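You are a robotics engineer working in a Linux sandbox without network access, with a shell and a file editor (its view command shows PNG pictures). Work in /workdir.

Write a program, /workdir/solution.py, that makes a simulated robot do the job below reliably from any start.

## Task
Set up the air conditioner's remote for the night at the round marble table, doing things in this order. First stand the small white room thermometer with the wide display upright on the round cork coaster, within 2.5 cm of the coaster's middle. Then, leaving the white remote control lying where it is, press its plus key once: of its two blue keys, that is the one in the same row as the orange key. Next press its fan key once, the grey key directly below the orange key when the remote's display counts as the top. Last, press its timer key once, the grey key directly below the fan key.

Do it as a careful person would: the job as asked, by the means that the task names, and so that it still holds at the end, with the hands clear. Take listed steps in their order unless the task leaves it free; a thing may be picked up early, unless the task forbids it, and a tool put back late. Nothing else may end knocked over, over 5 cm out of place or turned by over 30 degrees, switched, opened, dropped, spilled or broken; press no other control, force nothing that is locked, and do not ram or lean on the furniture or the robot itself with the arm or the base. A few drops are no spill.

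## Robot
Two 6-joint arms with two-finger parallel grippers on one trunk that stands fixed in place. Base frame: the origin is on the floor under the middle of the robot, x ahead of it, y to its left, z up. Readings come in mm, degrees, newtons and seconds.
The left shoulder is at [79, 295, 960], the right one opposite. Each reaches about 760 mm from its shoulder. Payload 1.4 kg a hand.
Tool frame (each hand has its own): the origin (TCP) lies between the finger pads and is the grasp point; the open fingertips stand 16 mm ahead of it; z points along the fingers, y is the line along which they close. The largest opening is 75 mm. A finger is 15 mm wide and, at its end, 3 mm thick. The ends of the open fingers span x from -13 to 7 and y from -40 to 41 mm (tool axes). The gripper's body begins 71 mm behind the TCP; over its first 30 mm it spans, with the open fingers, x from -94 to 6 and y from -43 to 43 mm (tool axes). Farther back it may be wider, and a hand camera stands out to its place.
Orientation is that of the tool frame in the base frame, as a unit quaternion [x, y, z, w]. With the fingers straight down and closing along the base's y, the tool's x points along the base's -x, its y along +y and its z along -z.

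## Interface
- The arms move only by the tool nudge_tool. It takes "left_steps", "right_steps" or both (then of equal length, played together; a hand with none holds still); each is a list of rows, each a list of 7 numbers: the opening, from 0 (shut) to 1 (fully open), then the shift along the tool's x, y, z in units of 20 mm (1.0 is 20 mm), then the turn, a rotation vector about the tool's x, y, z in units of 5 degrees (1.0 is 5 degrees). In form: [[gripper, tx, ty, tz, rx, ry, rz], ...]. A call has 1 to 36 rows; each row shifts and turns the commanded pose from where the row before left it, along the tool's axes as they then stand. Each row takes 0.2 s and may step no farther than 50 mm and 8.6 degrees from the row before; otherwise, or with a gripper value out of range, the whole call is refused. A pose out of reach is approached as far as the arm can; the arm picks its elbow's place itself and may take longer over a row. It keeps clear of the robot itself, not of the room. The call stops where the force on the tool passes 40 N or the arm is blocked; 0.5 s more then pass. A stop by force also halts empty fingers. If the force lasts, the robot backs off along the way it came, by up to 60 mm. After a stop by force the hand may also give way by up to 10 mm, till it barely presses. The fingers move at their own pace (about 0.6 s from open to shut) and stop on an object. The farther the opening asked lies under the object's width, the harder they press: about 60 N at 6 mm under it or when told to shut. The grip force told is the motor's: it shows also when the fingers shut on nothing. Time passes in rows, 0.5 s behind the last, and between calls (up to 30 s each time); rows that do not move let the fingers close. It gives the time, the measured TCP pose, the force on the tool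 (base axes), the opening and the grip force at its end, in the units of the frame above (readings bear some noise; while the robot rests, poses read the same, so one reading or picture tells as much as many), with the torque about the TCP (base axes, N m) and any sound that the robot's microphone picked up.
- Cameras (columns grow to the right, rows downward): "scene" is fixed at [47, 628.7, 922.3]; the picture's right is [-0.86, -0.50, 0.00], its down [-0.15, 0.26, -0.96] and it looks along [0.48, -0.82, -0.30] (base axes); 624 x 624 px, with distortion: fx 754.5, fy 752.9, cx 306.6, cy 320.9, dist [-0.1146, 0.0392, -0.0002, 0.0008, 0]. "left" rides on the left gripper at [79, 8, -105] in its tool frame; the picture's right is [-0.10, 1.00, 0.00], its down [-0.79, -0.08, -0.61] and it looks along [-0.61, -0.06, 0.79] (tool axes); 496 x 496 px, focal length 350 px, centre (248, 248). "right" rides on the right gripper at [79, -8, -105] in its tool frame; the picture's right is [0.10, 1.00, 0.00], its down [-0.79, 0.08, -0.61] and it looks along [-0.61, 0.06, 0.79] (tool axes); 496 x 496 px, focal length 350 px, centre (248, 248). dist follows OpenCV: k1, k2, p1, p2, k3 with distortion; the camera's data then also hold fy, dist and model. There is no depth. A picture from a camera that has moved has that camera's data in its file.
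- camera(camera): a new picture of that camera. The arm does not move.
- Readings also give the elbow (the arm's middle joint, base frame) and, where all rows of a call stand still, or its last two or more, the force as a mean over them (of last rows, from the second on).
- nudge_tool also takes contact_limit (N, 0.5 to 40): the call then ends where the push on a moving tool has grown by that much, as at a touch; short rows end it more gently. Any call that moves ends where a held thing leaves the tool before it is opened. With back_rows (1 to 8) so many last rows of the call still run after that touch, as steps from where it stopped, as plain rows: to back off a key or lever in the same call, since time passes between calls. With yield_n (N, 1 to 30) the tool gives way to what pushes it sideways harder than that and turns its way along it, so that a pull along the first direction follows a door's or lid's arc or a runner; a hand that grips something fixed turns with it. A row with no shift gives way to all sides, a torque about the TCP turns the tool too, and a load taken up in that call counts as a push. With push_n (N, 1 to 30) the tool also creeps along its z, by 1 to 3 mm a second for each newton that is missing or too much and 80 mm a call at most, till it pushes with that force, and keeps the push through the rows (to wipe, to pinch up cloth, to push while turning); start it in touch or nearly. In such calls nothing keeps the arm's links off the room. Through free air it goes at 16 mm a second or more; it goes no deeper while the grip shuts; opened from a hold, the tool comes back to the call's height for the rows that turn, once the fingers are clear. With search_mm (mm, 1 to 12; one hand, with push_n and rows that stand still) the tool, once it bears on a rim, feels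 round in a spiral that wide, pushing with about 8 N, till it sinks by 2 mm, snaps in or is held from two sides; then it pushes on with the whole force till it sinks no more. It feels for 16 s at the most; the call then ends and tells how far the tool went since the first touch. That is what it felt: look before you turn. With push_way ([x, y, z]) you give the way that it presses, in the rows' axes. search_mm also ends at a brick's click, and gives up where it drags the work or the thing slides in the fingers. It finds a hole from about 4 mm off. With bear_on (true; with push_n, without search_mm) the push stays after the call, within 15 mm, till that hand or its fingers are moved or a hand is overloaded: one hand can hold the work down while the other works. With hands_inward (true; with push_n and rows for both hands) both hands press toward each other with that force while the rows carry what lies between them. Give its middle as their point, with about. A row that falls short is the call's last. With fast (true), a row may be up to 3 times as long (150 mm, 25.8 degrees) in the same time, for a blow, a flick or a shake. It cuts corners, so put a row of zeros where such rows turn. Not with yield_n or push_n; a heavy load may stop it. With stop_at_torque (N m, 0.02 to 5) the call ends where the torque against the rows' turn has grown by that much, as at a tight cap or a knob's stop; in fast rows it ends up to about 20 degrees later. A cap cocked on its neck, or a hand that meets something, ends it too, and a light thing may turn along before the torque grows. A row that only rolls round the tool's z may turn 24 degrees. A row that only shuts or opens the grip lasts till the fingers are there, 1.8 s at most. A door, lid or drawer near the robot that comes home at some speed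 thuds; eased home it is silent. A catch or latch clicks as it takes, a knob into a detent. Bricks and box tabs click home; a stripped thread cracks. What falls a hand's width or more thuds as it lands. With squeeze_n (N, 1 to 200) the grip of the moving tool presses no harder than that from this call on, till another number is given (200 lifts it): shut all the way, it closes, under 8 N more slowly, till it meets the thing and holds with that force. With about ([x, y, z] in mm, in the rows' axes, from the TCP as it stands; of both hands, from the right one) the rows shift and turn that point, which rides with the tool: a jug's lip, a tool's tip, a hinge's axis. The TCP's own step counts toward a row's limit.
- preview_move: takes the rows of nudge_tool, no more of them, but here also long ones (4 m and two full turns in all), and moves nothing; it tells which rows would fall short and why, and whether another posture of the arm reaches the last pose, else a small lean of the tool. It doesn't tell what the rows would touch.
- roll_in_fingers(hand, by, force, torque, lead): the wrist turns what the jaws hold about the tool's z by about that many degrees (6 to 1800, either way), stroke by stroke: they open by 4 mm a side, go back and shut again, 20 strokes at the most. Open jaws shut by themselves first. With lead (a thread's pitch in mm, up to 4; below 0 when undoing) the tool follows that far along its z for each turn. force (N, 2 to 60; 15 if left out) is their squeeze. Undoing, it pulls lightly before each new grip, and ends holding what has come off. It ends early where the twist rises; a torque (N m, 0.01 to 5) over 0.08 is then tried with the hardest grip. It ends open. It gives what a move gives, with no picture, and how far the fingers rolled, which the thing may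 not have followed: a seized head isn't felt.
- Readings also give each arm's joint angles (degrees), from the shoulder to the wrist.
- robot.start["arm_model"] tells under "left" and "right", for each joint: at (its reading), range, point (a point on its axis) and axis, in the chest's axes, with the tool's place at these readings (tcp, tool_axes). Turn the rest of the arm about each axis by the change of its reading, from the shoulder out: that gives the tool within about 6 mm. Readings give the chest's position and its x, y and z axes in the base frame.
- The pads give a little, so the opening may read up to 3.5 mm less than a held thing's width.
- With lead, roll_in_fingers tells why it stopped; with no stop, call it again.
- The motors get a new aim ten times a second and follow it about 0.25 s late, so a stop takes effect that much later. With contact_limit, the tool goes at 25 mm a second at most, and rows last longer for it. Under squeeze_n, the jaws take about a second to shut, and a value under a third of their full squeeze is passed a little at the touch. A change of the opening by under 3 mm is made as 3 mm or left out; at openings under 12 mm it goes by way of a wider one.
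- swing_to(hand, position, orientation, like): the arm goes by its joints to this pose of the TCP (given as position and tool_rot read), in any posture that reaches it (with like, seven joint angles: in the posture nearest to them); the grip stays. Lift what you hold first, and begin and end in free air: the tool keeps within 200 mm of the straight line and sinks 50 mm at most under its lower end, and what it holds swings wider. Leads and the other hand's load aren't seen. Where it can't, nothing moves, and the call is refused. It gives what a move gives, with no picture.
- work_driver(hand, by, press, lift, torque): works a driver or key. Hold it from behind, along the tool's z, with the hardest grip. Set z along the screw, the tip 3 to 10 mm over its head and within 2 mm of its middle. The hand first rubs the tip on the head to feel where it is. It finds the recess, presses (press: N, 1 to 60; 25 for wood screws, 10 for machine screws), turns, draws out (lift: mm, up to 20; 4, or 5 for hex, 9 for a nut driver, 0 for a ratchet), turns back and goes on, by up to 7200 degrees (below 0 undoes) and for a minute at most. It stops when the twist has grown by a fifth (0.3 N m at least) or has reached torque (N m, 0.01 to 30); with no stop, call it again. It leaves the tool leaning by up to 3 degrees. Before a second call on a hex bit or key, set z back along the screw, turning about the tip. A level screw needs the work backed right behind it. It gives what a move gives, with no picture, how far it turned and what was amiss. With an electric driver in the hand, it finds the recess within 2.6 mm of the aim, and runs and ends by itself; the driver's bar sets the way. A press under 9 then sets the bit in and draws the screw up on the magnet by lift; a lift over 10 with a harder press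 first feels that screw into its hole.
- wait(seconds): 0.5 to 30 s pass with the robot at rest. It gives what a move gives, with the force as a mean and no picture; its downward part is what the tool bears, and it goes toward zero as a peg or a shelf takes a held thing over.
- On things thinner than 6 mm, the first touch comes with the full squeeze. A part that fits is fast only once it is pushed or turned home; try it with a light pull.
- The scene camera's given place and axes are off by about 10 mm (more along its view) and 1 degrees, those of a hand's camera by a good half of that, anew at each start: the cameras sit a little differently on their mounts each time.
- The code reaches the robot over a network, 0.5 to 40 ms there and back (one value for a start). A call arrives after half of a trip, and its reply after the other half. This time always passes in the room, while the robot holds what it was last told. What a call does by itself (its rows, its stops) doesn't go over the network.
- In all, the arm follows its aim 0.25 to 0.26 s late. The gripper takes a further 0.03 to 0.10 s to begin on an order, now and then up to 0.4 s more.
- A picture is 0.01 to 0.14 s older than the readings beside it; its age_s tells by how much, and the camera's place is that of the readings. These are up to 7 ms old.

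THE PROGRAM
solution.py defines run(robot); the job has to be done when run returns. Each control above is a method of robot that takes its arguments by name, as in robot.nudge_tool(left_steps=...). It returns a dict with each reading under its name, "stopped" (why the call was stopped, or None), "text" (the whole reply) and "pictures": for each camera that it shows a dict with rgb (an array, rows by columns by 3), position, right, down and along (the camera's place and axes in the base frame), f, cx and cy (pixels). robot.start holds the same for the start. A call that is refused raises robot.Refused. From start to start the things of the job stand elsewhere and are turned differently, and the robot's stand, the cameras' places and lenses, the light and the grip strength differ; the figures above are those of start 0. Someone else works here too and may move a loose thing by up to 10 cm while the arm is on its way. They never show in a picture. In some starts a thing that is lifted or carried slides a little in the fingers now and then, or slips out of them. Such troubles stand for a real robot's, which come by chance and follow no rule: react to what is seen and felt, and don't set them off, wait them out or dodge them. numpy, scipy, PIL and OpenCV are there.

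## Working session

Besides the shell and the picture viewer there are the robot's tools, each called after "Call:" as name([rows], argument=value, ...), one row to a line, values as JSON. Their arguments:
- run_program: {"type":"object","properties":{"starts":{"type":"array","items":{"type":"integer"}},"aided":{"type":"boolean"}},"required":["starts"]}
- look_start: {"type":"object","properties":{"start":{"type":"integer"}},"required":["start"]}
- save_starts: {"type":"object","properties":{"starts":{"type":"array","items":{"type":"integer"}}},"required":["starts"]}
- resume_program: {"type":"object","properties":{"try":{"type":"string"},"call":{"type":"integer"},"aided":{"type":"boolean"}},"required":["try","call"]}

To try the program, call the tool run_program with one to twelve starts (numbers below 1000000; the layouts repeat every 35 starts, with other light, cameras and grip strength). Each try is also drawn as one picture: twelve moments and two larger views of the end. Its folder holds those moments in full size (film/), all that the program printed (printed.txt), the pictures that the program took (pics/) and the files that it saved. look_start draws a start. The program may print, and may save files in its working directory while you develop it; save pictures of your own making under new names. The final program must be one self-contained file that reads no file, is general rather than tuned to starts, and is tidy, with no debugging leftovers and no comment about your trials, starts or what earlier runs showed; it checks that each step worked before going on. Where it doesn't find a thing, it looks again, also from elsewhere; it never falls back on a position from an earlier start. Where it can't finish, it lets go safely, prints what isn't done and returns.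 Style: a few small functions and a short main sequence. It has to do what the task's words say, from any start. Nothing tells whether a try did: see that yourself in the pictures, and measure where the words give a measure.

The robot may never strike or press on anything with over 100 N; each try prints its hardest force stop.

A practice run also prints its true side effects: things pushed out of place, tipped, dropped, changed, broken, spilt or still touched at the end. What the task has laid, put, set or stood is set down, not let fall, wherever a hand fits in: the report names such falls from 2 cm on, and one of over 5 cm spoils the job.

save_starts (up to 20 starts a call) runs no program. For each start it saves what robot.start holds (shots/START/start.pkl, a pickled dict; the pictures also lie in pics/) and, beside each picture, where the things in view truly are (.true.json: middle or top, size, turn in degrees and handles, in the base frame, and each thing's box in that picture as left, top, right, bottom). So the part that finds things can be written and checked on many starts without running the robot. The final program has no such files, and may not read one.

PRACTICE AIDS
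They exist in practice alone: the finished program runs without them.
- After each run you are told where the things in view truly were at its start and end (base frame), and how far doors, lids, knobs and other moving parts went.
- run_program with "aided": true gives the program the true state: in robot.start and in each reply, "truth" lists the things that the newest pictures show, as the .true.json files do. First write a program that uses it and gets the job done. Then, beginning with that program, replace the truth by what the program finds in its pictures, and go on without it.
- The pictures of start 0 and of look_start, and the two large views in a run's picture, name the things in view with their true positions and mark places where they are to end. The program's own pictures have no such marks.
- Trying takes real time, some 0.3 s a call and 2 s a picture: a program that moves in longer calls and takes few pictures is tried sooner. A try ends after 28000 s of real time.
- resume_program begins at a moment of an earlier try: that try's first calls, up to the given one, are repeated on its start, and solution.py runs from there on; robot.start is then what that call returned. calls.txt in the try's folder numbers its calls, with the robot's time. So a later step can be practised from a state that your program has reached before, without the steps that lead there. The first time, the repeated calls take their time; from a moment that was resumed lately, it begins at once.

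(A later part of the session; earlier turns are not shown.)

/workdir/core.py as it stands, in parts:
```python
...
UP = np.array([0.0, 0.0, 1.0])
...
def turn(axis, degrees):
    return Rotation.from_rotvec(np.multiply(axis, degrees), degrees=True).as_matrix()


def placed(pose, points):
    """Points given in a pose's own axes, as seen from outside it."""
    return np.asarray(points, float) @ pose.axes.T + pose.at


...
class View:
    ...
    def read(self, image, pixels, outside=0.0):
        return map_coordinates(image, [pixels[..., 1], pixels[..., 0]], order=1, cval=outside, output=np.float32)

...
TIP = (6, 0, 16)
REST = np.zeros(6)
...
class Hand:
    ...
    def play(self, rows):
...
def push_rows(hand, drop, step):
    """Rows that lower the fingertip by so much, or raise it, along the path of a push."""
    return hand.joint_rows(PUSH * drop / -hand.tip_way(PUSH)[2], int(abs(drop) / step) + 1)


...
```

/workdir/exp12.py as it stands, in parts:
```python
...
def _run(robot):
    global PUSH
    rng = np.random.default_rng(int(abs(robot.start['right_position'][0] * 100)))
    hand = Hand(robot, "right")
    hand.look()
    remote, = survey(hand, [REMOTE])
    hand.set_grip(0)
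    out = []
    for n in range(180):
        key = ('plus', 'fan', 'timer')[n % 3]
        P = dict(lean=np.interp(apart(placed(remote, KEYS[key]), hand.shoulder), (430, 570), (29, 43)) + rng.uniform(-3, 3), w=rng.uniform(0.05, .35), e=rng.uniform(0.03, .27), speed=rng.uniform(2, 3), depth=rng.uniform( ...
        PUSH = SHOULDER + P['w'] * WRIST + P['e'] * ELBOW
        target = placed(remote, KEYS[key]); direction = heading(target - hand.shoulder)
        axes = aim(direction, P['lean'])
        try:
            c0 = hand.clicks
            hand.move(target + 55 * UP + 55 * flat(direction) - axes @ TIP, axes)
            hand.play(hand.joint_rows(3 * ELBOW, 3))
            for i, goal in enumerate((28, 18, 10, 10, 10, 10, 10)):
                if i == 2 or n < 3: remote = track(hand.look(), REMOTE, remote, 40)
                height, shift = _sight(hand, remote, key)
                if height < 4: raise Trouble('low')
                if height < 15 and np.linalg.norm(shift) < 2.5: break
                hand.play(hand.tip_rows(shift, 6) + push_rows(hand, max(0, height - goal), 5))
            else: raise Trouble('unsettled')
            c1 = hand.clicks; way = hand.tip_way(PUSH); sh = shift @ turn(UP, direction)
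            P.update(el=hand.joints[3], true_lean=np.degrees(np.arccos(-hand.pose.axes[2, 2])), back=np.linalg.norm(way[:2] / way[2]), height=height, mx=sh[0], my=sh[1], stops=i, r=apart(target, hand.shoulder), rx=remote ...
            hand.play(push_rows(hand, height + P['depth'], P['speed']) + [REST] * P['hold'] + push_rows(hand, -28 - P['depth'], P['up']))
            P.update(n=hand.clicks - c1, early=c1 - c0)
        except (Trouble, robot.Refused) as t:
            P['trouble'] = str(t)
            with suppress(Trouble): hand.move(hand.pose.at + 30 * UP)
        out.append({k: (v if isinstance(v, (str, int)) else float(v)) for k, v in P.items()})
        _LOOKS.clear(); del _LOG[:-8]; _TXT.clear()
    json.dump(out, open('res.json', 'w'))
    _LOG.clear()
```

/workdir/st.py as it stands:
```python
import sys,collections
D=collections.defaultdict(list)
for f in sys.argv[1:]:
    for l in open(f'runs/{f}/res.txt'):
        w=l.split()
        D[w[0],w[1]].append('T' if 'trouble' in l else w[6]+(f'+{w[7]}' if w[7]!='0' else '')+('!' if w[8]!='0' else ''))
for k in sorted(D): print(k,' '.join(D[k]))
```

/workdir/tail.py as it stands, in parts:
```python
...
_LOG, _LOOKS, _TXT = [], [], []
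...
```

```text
truly, at the end (base frame, mm): room thermometer middle [447.0, 84.0, 598.0], turned -31.0 degrees; coaster top [437.0, 84.0, 556.0], turned -85.0 degrees; white remote plus key middle [468.0, -79.0, 573.0], slid to -0.0 (shut 0.0, open 1.0); white remote fan key middle [446.0, -45.0, 573.0], slid to -0.0 (shut 0.0, open 1.0); white remote timer key middle [427.0, -46.0, 573.0], slid to -0.0 (shut 0.0, open 1.0); white remote light key middle [429.0, -82.0, 573.0], slid to -0.0 (shut 0.0, open 1.0); white remote minus key middle [448.0, -80.0, 573.0], slid to -0.0 (shut 0.0, open 1.0); white remote turbo key middle [428.0, -64.0, 573.0], slid to -0.0 (shut 0.0, open 1.0); white remote swing key middle [447.0, -63.0, 573.0], slid to -0.0 (shut 0.0, open 1.0); white remote mode key middle [467.0, -61.0, 573.0], slid to -0.0 (shut 0.0, open 1.0); coaster middle [437.0, 84.0, 553.0], turned -85.0 degrees; white remote battery lid middle [398.0, -66.0, 552.0], slid to 0.0 (shut 0.0, open 54.0); white remote control middle [447.0, -63.0, 561.0], turned -86.0 degrees; white remote power key middle [466.0, -44.0, 573.0], slid to -0.0 (shut 0.0, open 1.0); remote stand middle [674.0, -112.0, 600.0], turned -90.0 degrees
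truly, parts that move: white remote plus key slides from 0 (shut) to 1 (open) mm: -0 at the start, -0 to -0 on the way, -0 at the end; white remote fan key slides from 0 (shut) to 1 (open) mm: -0 at the start, -0 to -0 on the way, -0 at the end; white remote timer key slides from 0 (shut) to 1 (open) mm: -0 at the start, -0 to -0 on the way, -0 at the end; white remote light key slides from 0 (shut) to 1 (open) mm: -0 at the start, -0 to -0 on the way, -0 at the end; white remote minus key slides from 0 (shut) to 1 (open) mm: -0 at the start, -0 to -0 on the way, -0 at the end; white remote turbo key slides from 0 (shut) to 1 (open) mm: -0 at the start, -0 to -0 on the way, -0 at the end; white remote swing key slides from 0 (shut) to 1 (open) mm: -0 at the start, -0 to -0 on the way, -0 at the end; white remote mode key slides from 0 (shut) to 1 (open) mm: -0 at the start, -0 to -0 on the way, -0 at the end
heard 1 1 1 looks 30

start 123: the program ran to its end; ended at 97 s after 84 calls; force stops 0; side effects: none; picture: runs/027_start123/film.png
truly, at the start (base frame, mm): room thermometer middle [386.0, 157.0, 592.0], turned -90.0 degrees; coaster top [660.0, 57.0, 556.0], turned -99.0 degrees; white remote plus key middle [468.0, -79.0, 573.0], slid to -0.0 (shut 0.0, open 1.0); white remote fan key middle [446.0, -45.0, 573.0], slid to -0.0 (shut 0.0, open 1.0); white remote timer key middle [427.0, -46.0, 573.0], slid to -0.0 (shut 0.0, open 1.0); white remote light key middle [429.0, -82.0, 573.0], slid to -0.0 (shut 0.0, open 1.0); white remote minus key middle [448.0, -80.0, 573.0], slid to -0.0 (shut 0.0, open 1.0); white remote turbo key middle [428.0, -64.0, 573.0], slid to -0.0 (shut 0.0, open 1.0); white remote swing key middle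 [447.0, -63.0, 573.0], slid to -0.0 (shut 0.0, open 1.0); white remote mode key middle [467.0, -61.0, 573.0], slid to -0.0 (shut 0.0, open 1.0); white remote control middle [447.0, -63.0, 561.0], turned -86.0 degrees; white remote power key middle [466.0, -44.0, 573.0], slid to -0.0 (shut 0.0, open 1.0); coaster middle [660.0, 57.0, 553.0], turned -99.0 degrees; round marble table middle [494.0, -32.0, 275.0], turned -90.0 degrees; remote stand middle [674.0, -112.0, 600.0], turned -90.0 degrees
truly, at the end (base frame, mm): room thermometer middle [663.0, 56.0, 598.0], turned -21.0 degrees; coaster top [660.0, 57.0, 556.0], turned -99.0 degrees; white remote plus key middle [468.0, -79.0, 573.0], slid to -0.0 (shut 0.0, open 1.0); white remote fan key middle [446.0, -45.0, 573.0], slid to -0.0 (shut 0.0, open 1.0); white remote timer key middle [427.0, -47.0, 573.0], slid to -0.0 (shut 0.0, open 1.0); white remote light key middle [429.0, -82.0, 573.0], slid to -0.0 (shut 0.0, open 1.0); white remote minus key middle [448.0, -80.0, 573.0], slid to -0.0 (shut 0.0, open 1.0); white remote turbo key middle [428.0, -64.0, 573.0], slid to -0.0 (shut 0.0, open 1.0); white remote swing key middle [447.0, -63.0, 573.0], slid to -0.0 (shut 0.0, open 1.0); white remote mode key middle [467.0, -61.0, 573.0], slid to -0.0 (shut 0.0, open 1.0); white remote control middle [447.0, -63.0, 561.0], turned -86.0 degrees; white remote power key middle [466.0, -44.0, 573.0], slid to -0.0 (shut 0.0, open 1.0); remote stand middle [674.0, -112.0, 600.0], turned -90.0 degrees
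truly, parts that move: white remote plus key slides from 0 (shut) to 1 (open) mm: -0 at the start, -0 to -0 on the way, -0 at the end; white remote fan key slides from 0 (shut) to 1 (open) mm: -0 at the start, -0 to -0 on the way, -0 at the end; white remote timer key slides from 0 (shut) to 1 (open) mm: -0 at the start, -0 to -0 on the way, -0 at the end; white remote light key slides from 0 (shut) to 1 (open) mm: -0 at the start, -0 to -0 on the way, -0 at the end; white remote minus key slides from 0 (shut) to 1 (open) mm: -0 at the start, -0 to -0 on the way, -0 at the end; white remote turbo key slides from 0 (shut) to 1 (open) mm: -0 at the start, -0 to -0 on the way, -0 at the end; white remote swing key slides from 0 (shut) to 1 (open) mm: -0 at the start, -0 to -0 on the way, -0 at the end; white remote mode key slides from 0 (shut) to 1 (open) mm: -0 at the start, -0 to -0 on the way, -0 at the end
heard 1 1 1 looks 30

start 124: the program ran to its end; ended at 95 s after 80 calls; force stops 0; side effects: none; picture: runs/027_start124/film.png
truly, at the start (base frame, mm): room thermometer middle [487.0, 66.0, 592.0], turned -90.0 degrees; coaster top [610.0, 40.0, 556.0], turned -91.0 degrees; white remote plus key middle [468.0, -129.0, 573.0], slid to -0.0 (shut 0.0, open 1.0); white remote fan key middle [446.0, -95.0, 573.0], slid to -0.0 (shut 0.0, open 1.0); white remote timer key middle [427.0, -96.0, 573.0], slid to -0.0 (shut 0.0, open 1.0); white remote light key middle [429.0, -132.0, 573.0], slid to -0.0 (shut 0.0, open 1.0); white remote minus key middle [448.0, -130.0, 573.0], slid to -0.0 (shut 0.0, open 1.0); white remote turbo key middle [428.0, -114.0, 573.0], slid to -0.0 (shut 0.0, open 1.0); white remote swing key middle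 [447.0, -113.0, 573.0], slid to -0.0 (shut 0.0, open 1.0); white remote mode key middle [467.0, -111.0, 573.0], slid to -0.0 (shut 0.0, open 1.0); white remote control middle [447.0, -113.0, 561.0], turned -86.0 degrees; white remote power key middle [466.0, -94.0, 573.0], slid to -0.0 (shut 0.0, open 1.0); white remote battery lid middle [398.0, -116.0, 552.0], slid to 0.0 (shut 0.0, open 54.0); coaster middle [610.0, 40.0, 553.0], turned -91.0 degrees; remote stand middle [674.0, -162.0, 600.0], turned -90.0 degrees; round marble table middle [494.0, -82.0, 275.0], turned -90.0 degrees
truly, at the end (base frame, mm): room thermometer middle [610.0, 38.0, 598.0], turned -25.0 degrees; coaster top [610.0, 40.0, 556.0], turned -91.0 degrees; white remote plus key middle [468.0, -129.0, 573.0], slid to -0.0 (shut 0.0, open 1.0); white remote fan key middle [446.0, -95.0, 573.0], slid to -0.0 (shut 0.0, open 1.0); white remote timer key middle [427.0, -96.0, 573.0], slid to -0.0 (shut 0.0, open 1.0); white remote light key middle [429.0, -132.0, 573.0], slid to -0.0 (shut 0.0, open 1.0); white remote minus key middle [448.0, -130.0, 573.0], slid to -0.0 (shut 0.0, open 1.0); white remote turbo key middle [428.0, -114.0, 573.0], slid to -0.0 (shut 0.0, open 1.0); white remote swing key middle [447.0, -113.0, 573.0], slid to -0.0 (shut 0.0, open 1.0); white remote mode key middle [467.0, -111.0, 573.0], slid to -0.0 (shut 0.0, open 1.0); white remote battery lid middle [398.0, -116.0, 552.0], slid to 0.0 (shut 0.0, open 54.0); white remote control middle [447.0, -113.0, 561.0], turned -86.0 degrees; white remote power key middle [466.0, -94.0, 573.0], slid to -0.0 (shut 0.0, open 1.0); remote stand middle [674.0, -162.0, 600.0], turned -90.0 degrees; round marble table middle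 [494.0, -82.0, 275.0], turned -90.0 degrees
truly, parts that move: white remote plus key slides from 0 (shut) to 1 (open) mm: -0 at the start, -0 to -0 on the way, -0 at the end; white remote fan key slides from 0 (shut) to 1 (open) mm: -0 at the start, -0 to -0 on the way, -0 at the end; white remote timer key slides from 0 (shut) to 1 (open) mm: -0 at the start, -0 to -0 on the way, -0 at the end; white remote light key slides from 0 (shut) to 1 (open) mm: -0 at the start, -0 to -0 on the way, -0 at the end; white remote minus key slides from 0 (shut) to 1 (open) mm: -0 at the start, -0 to -0 on the way, -0 at the end; white remote turbo key slides from 0 (shut) to 1 (open) mm: -0 at the start, -0 to -0 on the way, -0 at the end; white remote swing key slides from 0 (shut) to 1 (open) mm: -0 at the start, -0 to -0 on the way, -0 at the end; white remote mode key slides from 0 (shut) to 1 (open) mm: -0 at the start, -0 to -0 on the way, -0 at the end
Not done as asked: the plus key clicked 2 times.
heard 2 1 1 looks 28

start 125: the program ran to its end; ended at 92 s after 79 calls; force stops 0; side effects: none; picture: runs/027_start125/film.png
truly, at the start (base frame, mm): room thermometer middle [459.0, 62.0, 592.0], turned -90.0 degrees; coaster top [598.0, 87.0, 556.0], turned 141.0 degrees; white remote plus key middle [468.0, -79.0, 573.0], slid to -0.0 (shut 0.0, open 1.0); white remote fan key middle [446.0, -45.0, 573.0], slid to -0.0 (shut 0.0, open 1.0); white remote timer key middle [427.0, -46.0, 573.0], slid to -0.0 (shut 0.0, open 1.0); white remote light key middle [429.0, -82.0, 573.0], slid to -0.0 (shut 0.0, open 1.0); white remote turbo key middle [428.0, -64.0, 573.0], slid to -0.0 (shut 0.0, open 1.0); white remote minus key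 middle [448.0, -80.0, 573.0], slid to -0.0 (shut 0.0, open 1.0); white remote swing key middle [447.0, -63.0, 573.0], slid to -0.0 (shut 0.0, open 1.0); white remote mode key middle [467.0, -61.0, 573.0], slid to -0.0 (shut 0.0, open 1.0); white remote control middle [447.0, -63.0, 561.0], turned -86.0 degrees; white remote power key middle [466.0, -44.0, 573.0], slid to -0.0 (shut 0.0, open 1.0); round marble table middle [494.0, -32.0, 275.0], turned -90.0 degrees; coaster middle [598.0, 87.0, 553.0], turned 141.0 degrees; remote stand middle [674.0, -112.0, 600.0], turned -90.0 degrees
truly, at the end (base frame, mm): room thermometer middle [602.0, 84.0, 598.0], turned -24.0 degrees; coaster top [598.0, 87.0, 556.0], turned 141.0 degrees; white remote plus key middle [468.0, -79.0, 573.0], slid to -0.0 (shut 0.0, open 1.0); white remote fan key middle [446.0, -45.0, 573.0], slid to -0.0 (shut 0.0, open 1.0); white remote timer key middle [427.0, -46.0, 573.0], slid to -0.0 (shut 0.0, open 1.0); white remote light key middle [429.0, -81.0, 573.0], slid to -0.0 (shut 0.0, open 1.0); white remote minus key middle [448.0, -80.0, 573.0], slid to -0.0 (shut 0.0, open 1.0); white remote turbo key middle [428.0, -64.0, 573.0], slid to -0.0 (shut 0.0, open 1.0); white remote swing key middle [447.0, -63.0, 573.0], slid to -0.0 (shut 0.0, open 1.0); white remote mode key middle [467.0, -61.0, 573.0], slid to -0.0 (shut 0.0, open 1.0); white remote control middle [448.0, -63.0, 561.0], turned -86.0 degrees; white remote power key middle [466.0, -44.0, 573.0], slid to -0.0 (shut 0.0, open 1.0); coaster middle [598.0, 87.0, 553.0], turned 141.0 degrees; remote stand middle [674.0, -112.0, 600.0], turned -90.0 degrees
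truly, parts that move: white remote plus key slides from 0 (shut) to 1 (open) mm: -0 at the start, -0 to -0 on the way, -0 at the end; white remote fan key slides from 0 (shut) to 1 (open) mm: -0 at the start, -0 to -0 on the way, -0 at the end; white remote timer key slides from 0 (shut) to 1 (open) mm: -0 at the start, -0 to -0 on the way, -0 at the end; white remote light key slides from 0 (shut) to 1 (open) mm: -0 at the start, -0 to -0 on the way, -0 at the end; white remote turbo key slides from 0 (shut) to 1 (open) mm: -0 at the start, -0 to -0 on the way, -0 at the end; white remote minus key slides from 0 (shut) to 1 (open) mm: -0 at the start, -0 to -0 on the way, -0 at the end; white remote swing key slides from 0 (shut) to 1 (open) mm: -0 at the start, -0 to -0 on the way, -0 at the end; white remote mode key slides from 0 (shut) to 1 (open) mm: -0 at the start, -0 to -0 on the way, -0 at the end
heard 1 1 1 looks 29

start 126: the program ran to its end; ended at 139 s after 123 calls; force stops 0; side effects: none; picture: runs/027_start126/film.png
truly, at the start (base frame, mm): room thermometer middle [398.0, 179.0, 592.0], turned -90.0 degrees; coaster top [572.0, 120.0, 556.0], turned -3.0 degrees; white remote plus key middle [468.0, -29.0, 573.0], slid to -0.0 (shut 0.0, open 1.0); white remote fan key middle [446.0, 5.0, 573.0], slid to -0.0 (shut 0.0, open 1.0); white remote timer key middle [427.0, 4.0, 573.0], slid to -0.0 (shut 0.0, open 1.0); white remote light key middle [429.0, -31.0, 573.0], slid to -0.0 (shut 0.0, open 1.0); white remote minus key middle [448.0, -30.0, 573.0], slid to -0.0 (shut 0.0, open 1.0); white remote turbo key middle [428.0, -14.0, 573.0], slid to -0.0 (shut 0.0, open 1.0); white remote swing key middle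 [447.0, -13.0, 573.0], slid to -0.0 (shut 0.0, open 1.0); white remote mode key middle [467.0, -11.0, 573.0], slid to -0.0 (shut 0.0, open 1.0); white remote power key middle [466.0, 6.0, 573.0], slid to -0.0 (shut 0.0, open 1.0); white remote control middle [447.0, -13.0, 561.0], turned -86.0 degrees; white remote battery lid middle [398.0, -16.0, 552.0], slid to 0.0 (shut 0.0, open 54.0); coaster middle [572.0, 120.0, 553.0], turned -3.0 degrees; round marble table middle [495.0, 18.0, 275.0], turned -90.0 degrees; remote stand middle [675.0, -62.0, 600.0], turned -90.0 degrees
truly, at the end (base frame, mm): room thermometer middle [576.0, 121.0, 598.0], turned -18.0 degrees; coaster top [572.0, 120.0, 556.0], turned -3.0 degrees; white remote plus key middle [468.0, -29.0, 573.0], slid to -0.0 (shut 0.0, open 1.0); white remote fan key middle [446.0, 5.0, 573.0], slid to -0.0 (shut 0.0, open 1.0); white remote timer key middle [427.0, 4.0, 573.0], slid to -0.0 (shut 0.0, open 1.0); white remote light key middle [429.0, -31.0, 573.0], slid to -0.0 (shut 0.0, open 1.0); coaster middle [572.0, 120.0, 553.0], turned -3.0 degrees; white remote minus key middle [448.0, -30.0, 573.0], slid to -0.0 (shut 0.0, open 1.0); white remote turbo key middle [428.0, -14.0, 573.0], slid to -0.0 (shut 0.0, open 1.0); white remote swing key middle [447.0, -12.0, 573.0], slid to -0.0 (shut 0.0, open 1.0); white remote mode key middle [467.0, -11.0, 573.0], slid to -0.0 (shut 0.0, open 1.0); white remote power key middle [466.0, 6.0, 573.0], slid to -0.0 (shut 0.0, open 1.0); white remote control middle [448.0, -12.0, 561.0], turned -86.0 degrees
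truly, parts that move: white remote plus key slides from 0 (shut) to 1 (open) mm: -0 at the start, -0 to -0 on the way, -0 at the end; white remote fan key slides from 0 (shut) to 1 (open) mm: -0 at the start, -0 to -0 on the way, -0 at the end; white remote timer key slides from 0 (shut) to 1 (open) mm: -0 at the start, -0 to -0 on the way, -0 at the end; white remote light key slides from 0 (shut) to 1 (open) mm: -0 at the start, -0 to -0 on the way, -0 at the end; white remote minus key slides from 0 (shut) to 1 (open) mm: -0 at the start, -0 to -0 on the way, -0 at the end; white remote turbo key slides from 0 (shut) to 1 (open) mm: -0 at the start, -0 to -0 on the way, -0 at the end; white remote swing key slides from 0 (shut) to 1 (open) mm: -0 at the start, -0 to -0 on the way, -0 at the end; white remote mode key slides from 0 (shut) to 1 (open) mm: -0 at the start, -0 to -0 on the way, -0 at the end
Starting over: the thermometer is no longer where it was.
Starting over: the thermometer hangs too low in the fingers.
heard 1 1 1 looks 41

start 127: the program ran to its end; ended at 91 s after 79 calls; force stops 0; side effects: none; picture: runs/027_start127/film.png
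truly, at the start (base frame, mm): room thermometer middle [404.0, 29.0, 592.0], turned -90.0 degrees; coaster top [614.0, 63.0, 556.0], turned 104.0 degrees; white remote plus key middle [418.0, -129.0, 573.0], slid to -0.0 (shut 0.0, open 1.0); white remote fan key middle [396.0, -95.0, 573.0], slid to -0.0 (shut 0.0, open 1.0); white remote timer key middle [377.0, -96.0, 573.0], slid to -0.0 (shut 0.0, open 1.0); white remote minus key middle [398.0, -130.0, 573.0], slid to -0.0 (shut 0.0, open 1.0); white remote light key middle [379.0, -131.0, 573.0], slid to -0.0 (shut 0.0, open 1.0); white remote swing key middle [397.0, -113.0, 573.0], slid to -0.0 (shut 0.0, open 1.0); white remote mode key middle [417.0, -111.0, 573.0], slid to -0.0 (shut 0.0, open 1.0); white remote turbo key middle [378.0, -114.0, 573.0], slid to -0.0 (shut 0.0, open 1.0); white remote control middle [397.0, -113.0, 561.0], turned -86.0 degrees; white remote power key middle [416.0, -94.0, 573.0], slid to -0.0 (shut 0.0, open 1.0); remote stand middle [624.0, -162.0, 600.0], turned -90.0 degrees; round marble table middle [444.0, -82.0, 275.0], turned -90.0 degrees; coaster middle [614.0, 63.0, 553.0], turned 104.0 degrees
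truly, at the end (base frame, mm): room thermometer middle [618.0, 63.0, 598.0], turned -21.0 degrees; coaster top [614.0, 63.0, 556.0], turned 104.0 degrees; white remote plus key middle [418.0, -129.0, 573.0], slid to -0.0 (shut 0.0, open 1.0); white remote fan key middle [396.0, -95.0, 573.0], slid to -0.0 (shut 0.0, open 1.0); white remote timer key middle [377.0, -96.0, 573.0], slid to -0.0 (shut 0.0, open 1.0); white remote light key middle [379.0, -131.0, 573.0], slid to -0.0 (shut 0.0, open 1.0); white remote minus key middle [398.0, -130.0, 573.0], slid to -0.0 (shut 0.0, open 1.0); white remote turbo key middle [378.0, -114.0, 573.0], slid to -0.0 (shut 0.0, open 1.0); white remote swing key middle [397.0, -113.0, 573.0], slid to -0.0 (shut 0.0, open 1.0); white remote mode key middle [417.0, -111.0, 573.0], slid to -0.0 (shut 0.0, open 1.0); white remote control middle [398.0, -113.0, 561.0], turned -86.0 degrees; white remote power key middle [416.0, -94.0, 573.0], slid to -0.0 (shut 0.0, open 1.0); remote stand middle [624.0, -162.0, 600.0], turned -90.0 degrees; round marble table middle [444.0, -82.0, 275.0], turned -90.0 degrees; coaster middle [614.0, 63.0, 553.0], turned 104.0 degrees
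truly, parts that move: white remote plus key slides from 0 (shut) to 1 (open) mm: -0 at the start, -0 to -0 on the way, -0 at the end; white remote fan key slides from 0 (shut) to 1 (open) mm: -0 at the start, -0 to -0 on the way, -0 at the end; white remote timer key slides from 0 (shut) to 1 (open) mm: -0 at the start, -0 to -0 on the way, -0 at the end; white remote minus key slides from 0 (shut) to 1 (open) mm: -0 at the start, -0 to -0 on the way, -0 at the end; white remote light key slides from 0 (shut) to 1 (open) mm: -0 at the start, -0 to -0 on the way, -0 at the end; white remote swing key slides from 0 (shut) to 1 (open) mm: -0 at the start, -0 to -0 on the way, -0 at the end; white remote mode key slides from 0 (shut) to 1 (open) mm: -0 at the start, -0 to -0 on the way, -0 at the end; white remote turbo key slides from 0 (shut) to 1 (open) mm: -0 at the start, -0 to -0 on the way, -0 at the end
heard 1 1 1 looks 28
```

```bash
cd /workdir && grep -n "look.* right\|mv r\|SIGHT" runs/027_start124/log.txt | sed -n 3,24p | cut -c1-150; echo; grep -n "held\|>>>\|LEAN\|thermometer [0-9N]\|coaster [0-9N]" runs/027_start118/log.txt | cut -c1-130; echo;  grep -n "held\|>>>\|LEAN" runs/027_start126/log.txt | cut -c1-130
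```

```text
67:    mv r n7 ~[-32.9 148.3   2.8] -> [ 393.2 -147.6  843.4] F [-4.5, -1.9, -1.0] w 75.0 el 89 t 51.2    
68:  look15 right survey tcp [ 393.3 -147.7  843.6] err [0. 0.] dz 0.0 fing [  6.7  -1.3 -10.9] 0.50
71:    mv r n3 ~[0. 0. 0.] -> [ 393.6 -147.3  843.9] F [-3.1, -1.6, 0.3] w 0.0 el 89 t 54.6    
72:    mv r n9 ~[ 165.6   56.3 -152.1] -> [ 511.2 -109.   646.1] F [-3.6, -0.8, 1.7] w 0.0 el 94 t 56.9    
73:    mv r n3 ~[-21.4  -8.8 -11.2] -> [ 493.8 -115.3  636.1] F [1.3, 1.0, -0.5] w 0.0 el 96 t 58.1    
74:  look16 right hover tcp [ 494.3 -115.4  634.5] err [-2.1  0.3] dz -1.8 fing [  6.7  -1.3 -10.9] 0.50
76:SIGHT plus 40.5 [6.8 1.8 0. ] lean 27
77:    mv r n5 ~[ -5.2  -0.1 -12.3] -> [ 488.2 -117.9  621.6] F [-4.1, -2.0, 4.4] w 0.0 el 96 t 59.9    
78:  look17 right hover tcp [ 488.5 -117.8  619.8] err [-2.1  0.3] dz -1.8 fing [  6.7  -1.3 -10.9] 0.50
80:SIGHT plus 26.9 [1.5 1.2 0. ] lean 26
81:    mv r n3 ~[-6.8 -1.5 -8.7] -> [ 483.9 -119.3  615.5] F [-1.3, 0.1, 2.0] w 0.0 el 96 t 61.3    
82:  look18 right hover tcp [ 484.2 -119.1  613.9] err [-2.1  0.3] dz -1.8 fing [  6.7  -1.3 -10.9] 0.50
84:SIGHT plus 20.6 [0.5 1.  0. ] lean 26
85:    mv r n4 ~[ -9.4  -2.9 -10.2] -> [ 474.2 -122.3  603.9] F [0.5, 0.9, 1.3] w 0.0 el 97 t 63.1    
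86:  look19 right hover tcp [ 474.4 -122.3  602.1] err [-2.1  0.3] dz -1.8 fing [  6.7  -1.3 -10.9] 0.50
88:SIGHT plus 9.3 [0.5 0.6 0. ] lean 24
89:    mv r n14 ~[16.7  7.  19.7] -> [ 482.3 -118.9  611. ] F [1.2, -0.3, -5.0] w 0.0 el 96 t 66.8  HEARD click, click  
91:    mv r n4 ~[ 4.3 52.8 40.3] -> [492.5 -66.6 650.6] F [2.1, -0.5, -2.7] w 0.0 el 94 t 68.1    
92:    mv r n3 ~[-20.5 -10.8 -11.2] -> [475.4 -75.8 641.3] F [3.3, 1.8, -2.4] w 0.0 el 97 t 69.2    
93:  look20 right hover tcp [475.9 -75.6 639.6] err [-2.1  0.3] dz -1.8 fing [  6.7  -1.3 -10.9] 0.50
95:SIGHT fan 45.1 [5.1 3.4 0. ] lean 27
96:    mv r n6 ~[-10.5  -1.6 -16.9] -> [470.4 -72.9 635.4] F [-0.5, -0.1, 1.7] w 0.0 el 98 t 71.3    

16:     thermometer 0.88/0.54 at [427.3  22.6 553.9] yaw -2.4 up [ 1.9 -1.1]
17:     coaster 1.00/0.78 at [642.1  21.2 544.7] yaw 5.0 up [ 2.2 -0.4]
18:LEAN (np.float64(50.0), 0)
21:     thermometer 0.76/0.65 at [432.2  29.  548.1] yaw -1.4 up [-1.5 -1.1]
24:     thermometer NONE ['0.37/0.45', '0.34/0.48', '0.23/0.51']
25:>>> Starting over: the thermometer is no longer where it was.
31:     thermometer 0.91/0.42 at [456.8  -7.8 549. ] yaw 0.2 up [1.7 1. ]
32:     coaster 1.00/0.74 at [636.9  28.5 544.8] yaw 0.0 up [ 2.3 -0.5]
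33:LEAN (np.float64(49.473780613539546), 0)
36:     thermometer 0.85/0.76 at [468.1 -12.2 553.4] yaw 1.9 up [-2.   0.6]
39:     thermometer 0.89/0.76 at [462.5 -15.4 551.8] yaw 1.7 up [-0.   0.2]
43:     thermometer 0.81/0.68 at [462.6 -16.9 551.7] yaw 1.6 up [0.1 0.2]
46:     thermometer 0.69/0.58 at [462.5 -17.4 550.4] yaw 1.6 up [0.  0.3]
52:     held 0.79/0.44 at [457.5 -14.2 570.5] up [ 2.2 -0.3] moved [ 0.6 -0.6 -0.6]
55:     held 0.63/0.32 at [496.   16.5 555.3] up [ 0.3 -1.1] moved [ -3.2   9.4 -20.8]
56:>>> Starting over: the thermometer hangs too low in the fingers.
72:     thermometer 0.80/0.65 at [499.9   7.  548.2] yaw 21.8 up [ 0.3 -0. ]
73:     coaster 1.00/0.94 at [642.2  27.5 540.5] yaw 2.9 up [1.8 0. ]
74:LEAN (np.float64(50.0), 0)
77:     thermometer 0.82/0.75 at [506.2   3.2 550.5] yaw 23.1 up [-1.8  0.8]
80:     thermometer 0.85/0.76 at [501.1   1.2 551.6] yaw 23.1 up [0.  0.3]
84:     thermometer 0.79/0.66 at [501.1   0.3 551. ] yaw 23.0 up [0.1 0.1]
87:     thermometer 0.79/0.60 at [501.6   0.1 550.4] yaw 23.0 up [-0.   0.4]
93:     held 0.74/0.45 at [495.3   2.2 572.1] up [ 1.8 -1.3] moved [-1.1 -0.8  0.2]
96:     held 0.89/0.45 at [528.7  14.7 581.9] up [ 0.2 -0.1] moved [-0.1  0.  -0. ]
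99:     held 0.97/0.44 at [551.   42.3 575.9] up [-0.4  0.1] moved [-0.1 -0.3 -2.7]
102:     held 0.86/0.36 at [575.2  59.2 557.3] up [-3.7  1.2] moved [  3.1  -0.6 -22. ]
103:>>> Starting over: the thermometer hangs too low in the fingers.
115:     thermometer NONE ['0.59/0.26', '0.48/0.28', '0.47/0.26']
116:     coaster NONE ['0.17/1.00', '0.00/0.62', '0.00/0.35']
121:     thermometer 0.91/0.51 at [582.6  44.5 551.7] yaw 64.2 up [-1.1  1.1]
122:     coaster NONE ['0.67/0.25', '0.13/1.00', '0.00/0.26']
127:     thermometer 0.90/0.43 at [576.9  41.  547. ] yaw 64.1 up [-0.6  2.5]
128:     coaster NONE ['0.38/0.60', '0.21/0.72', '0.20/0.76']
133:     thermometer 0.83/0.50 at [583.3  43.4 552.4] yaw 63.9 up [-1.4  2.2]
134:     coaster 1.00/0.46 at [641.8  21.1 544.4] yaw 2.2 up [ 0.8 -0.1]
135:LEAN (np.float64(50.0), 0)
138:     thermometer 0.84/0.75 at [585.9  55.7 562.3] yaw 65.9 up [-6.9  0.4]
141:     thermometer 0.90/0.75 at [572.6  54.8 552.8] yaw 65.8 up [-0.7 -0. ]
145:     thermometer 0.75/0.76 at [574.   53.8 555.6] yaw 65.6 up [ 0.1 -0.1]
149:     thermometer 0.84/0.67 at [576.4  54.1 553. ] yaw 65.5 up [-0.2  0. ]
155:     held 0.92/0.52 at [571.8  56.  571.7] up [ 2.4 -2. ] moved [ 0.6 -0.9  0.3]
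158:     held 0.92/0.52 at [577.   50.7 578.5] up [0.  0.3] moved [-0.1 -0.  -0. ]
161:     held 0.87/0.52 at [573.4  55.5 576.6] up [-0.4 -0.1] moved [-0.  0. -0.]
164:     held 0.93/0.52 at [569.7  56.  574.1] up [ 0.1 -0.1] moved [ 0.  -0.1  0. ]
165:     coaster 0.78/0.26 at [630.3  36.5 536.7] yaw 2.3 up [ 3.5 -1. ]
168:     held 0.90/0.52 at [612.9  38.5 584.4] up [-1.   0.7] moved [ 0. -0.  0.]
169:     coaster 0.94/0.26 at [631.3  37.6 555.9] yaw -0.8 up [ 4.7 -0.9]
172:     held 0.87/0.53 at [629.9  37.5 565.2] up [-0.4  0.3] moved [ 0. -0.  0.]
173:     coaster 0.91/0.36 at [633.4  37.1 552.1] yaw 5.7 up [ 5.9 -1.6]
182:     thermometer 0.90/0.60 at [625.9  36.5 551. ] yaw 64.4 up [ 5.9 -1.7]
183:     coaster 1.00/0.30 at [626.   38.4 543.3] yaw -0.6 up [ 3.9 -0.5]
247:>>> heard 1 1 1 looks 52

10:LEAN (np.float64(30.0), 0)
17:>>> Starting over: the thermometer is no longer where it was.
25:LEAN (np.float64(30.0), 0)
44:     held 0.82/0.58 at [310.9 137.4 571.7] up [ 1.3 -0.8] moved [ 1.5 -0.2  0.3]
47:     held 0.49/0.62 at [379.9 137.2 567.9] up [-0.9 -0.4] moved [ -1.8   0.6 -11.8]
50:     held 0.86/0.49 at [441.8 146.6 560.6] up [-0.1 -0.4] moved [  0.9   2.1 -13.6]
51:>>> Starting over: the thermometer hangs too low in the fingers.
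74:LEAN (np.float64(30.0), 0)
95:     held 0.90/0.58 at [436.8 145.3 570.7] up [ 2.  -1.2] moved [ 0.1 -0.5  0.3]
98:     held 0.89/0.58 at [459.3 145.  576.9] up [ 0.3 -0.2] moved [-0.1  0.  -0.1]
101:     held 0.93/0.58 at [487.5 143.1 581.9] up [-1.4  0.3] moved [-0.  -0.1 -0.1]
104:     held 0.87/0.59 at [497.1 146.8 574.8] up [ 0.4 -0. ] moved [ 0.1  0.1 -0.3]
108:     held 0.90/0.59 at [549.6 131.1 575.7] up [-0.8  0.1] moved [ 0.2 -0.1 -0. ]
112:     held 0.89/0.59 at [572.  122.6 566.1] up [-0.5  0.3] moved [ 0.1  0.  -0. ]
196:>>> heard 1 1 1 looks 41
```

```bash
cd /workdir && wc -l exp[4-9].py explib.py st.py; cat exp9.py | head -60; ls runs | cut -c1-3 | uniq -c | tr '\n' ' '; grep -n "click" runs/027_start124/calls.txt | cut -c1-400
```

```text
   41 exp4.py
   37 exp5.py
   14 exp6.py
   47 exp7.py
   39 exp8.py
   38 exp9.py
   33 explib.py
    7 st.py
  256 total


def _run(robot):
    rng = np.random.default_rng(int(abs(robot.start['right_position'][0] * 100)))
    hand = Hand(robot, "right")
    hand.look()
    remote, = survey(hand, [REMOTE])
    hand.set_grip(0)
    out = []
    kinds = [(22, 0, 0), (22, .5, 0), (22, .5, .4), (22, 0, .4), (30, .5, 0), (30, .5, .4), (30, 1, 0), (22, 1, 0)]
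    for n in range(160):
        key = ('plus', 'fan', 'timer')[n % 3]
        lean, w, e = kinds[n % len(kinds)]
        speed, depth = rng.choice([2, 4]), rng.choice([9, 12])
        target = placed(remote, KEYS[key]); direction = heading(target - hand.shoulder)
        J = SHOULDER + w * WRIST + e * ELBOW
        axes = aim(direction, lean + 5 * (1 + w + e))
        try:
            hand.move(target + 45 * UP + 45 * flat(direction) - axes @ TIP, axes)
            hand.play(hand.joint_rows(3 * ELBOW, 3))
            c0 = hand.clicks
            for i, height in enumerate((28, 18, 10, 10, 10)):
                way = hand.tip_way(J); arc = way / way[2]
                off = placed(hand.pose, TIP) - placed(remote, KEYS[key])
                drop = max(0, off[2] - height)
                hand.play(hand.tip_rows(off[2] * arc - off, 6) + hand.joint_rows(-J * drop / way[2], int(drop / 5) + 1))
                if i == 1: remote = locate(hand.look(), REMOTE, remote) or remote
                off = placed(hand.pose, TIP) - placed(remote, KEYS[key])
                miss = (off - arc * off[2]) @ turn(UP, direction); miss[2] = off[2]
                if i > 1 and np.linalg.norm(miss[:2]) < 2.5 and off[2] < 14: break
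            c1 = hand.clicks; j0 = hand.joints; way = hand.tip_way(J)
            hand.play(hand.joint_rows(-J * (off[2] + depth) / way[2], int((off[2] + depth) / speed) + 1) + [REST] + hand.joint_rows(J * 40 / way[2], 4))
            out.append(f'{lean} w{w}e{e} {key} s{speed} d{depth} N {hand.clicks - c1} 0 {c1 - c0} el {j0[3]} back {np.linalg.norm(arc[:2]):.2f} stops {i + 1} miss {miss}')
        except (Trouble, robot.Refused) as t:
            out.append(f'{lean} w{w}e{e} trouble {t}'); hand.move(hand.pose.at + 30 * UP)
        _LOOKS.clear(); del _LOG[:-8]; _TXT.clear()
    open('res.txt', 'w').write('\n'.join(out) + '\n')
    _LOG.clear()
      1 003       1 004       1 005       1 006       4 007       3 008       1 009       1 010       3 011       5 012       1 013       1 014       2 015       1 016       1 017       2 018       4 019       6 020       6 021       5 022       2 023       6 024       6 025      12 026      12 027 
```

```bash
cd /workdir && python3 - <<'E'
e=open('exp12.py').read()
e=e.replace("range(180)","range(300)")
e=e.replace("""            hand.play(push_rows(hand, height + P['depth'], P['speed']) + [REST] * P['hold'] + push_rows(hand, -28 - P['depth'], P['up']))
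""","""            up = push_rows(hand, -28 - P['depth'], P['up']); t0, j0 = placed(hand.pose, TIP), hand.joints
            hand.play(push_rows(hand, height + P['depth'], P['speed']))
            d = (placed(hand.pose, TIP) - t0) @ turn(UP, direction); dj = hand.joints - j0; F = np.array(_LOG[-1]['right_force']) @ turn(UP, direction)
            P.update(down=hand.clicks - c1, dx=d[0], dy=d[1], dz=d[2], js=dj[1], je=dj[3], jw=dj[4], fx=F[0], fz=F[2], cmd=(height + P['depth']) / -way[2])
            hand.play(up)
""")
e=e.replace("up=rng.uniform(11, 17)","up=rng.uniform(8, 17)")
open('exp13.py','w').write(e)
E
cat core.py tail.py exp13.py > solution.py; python3 -c "import solution"; grep -c "down=" solution.py
```

```text
1
```

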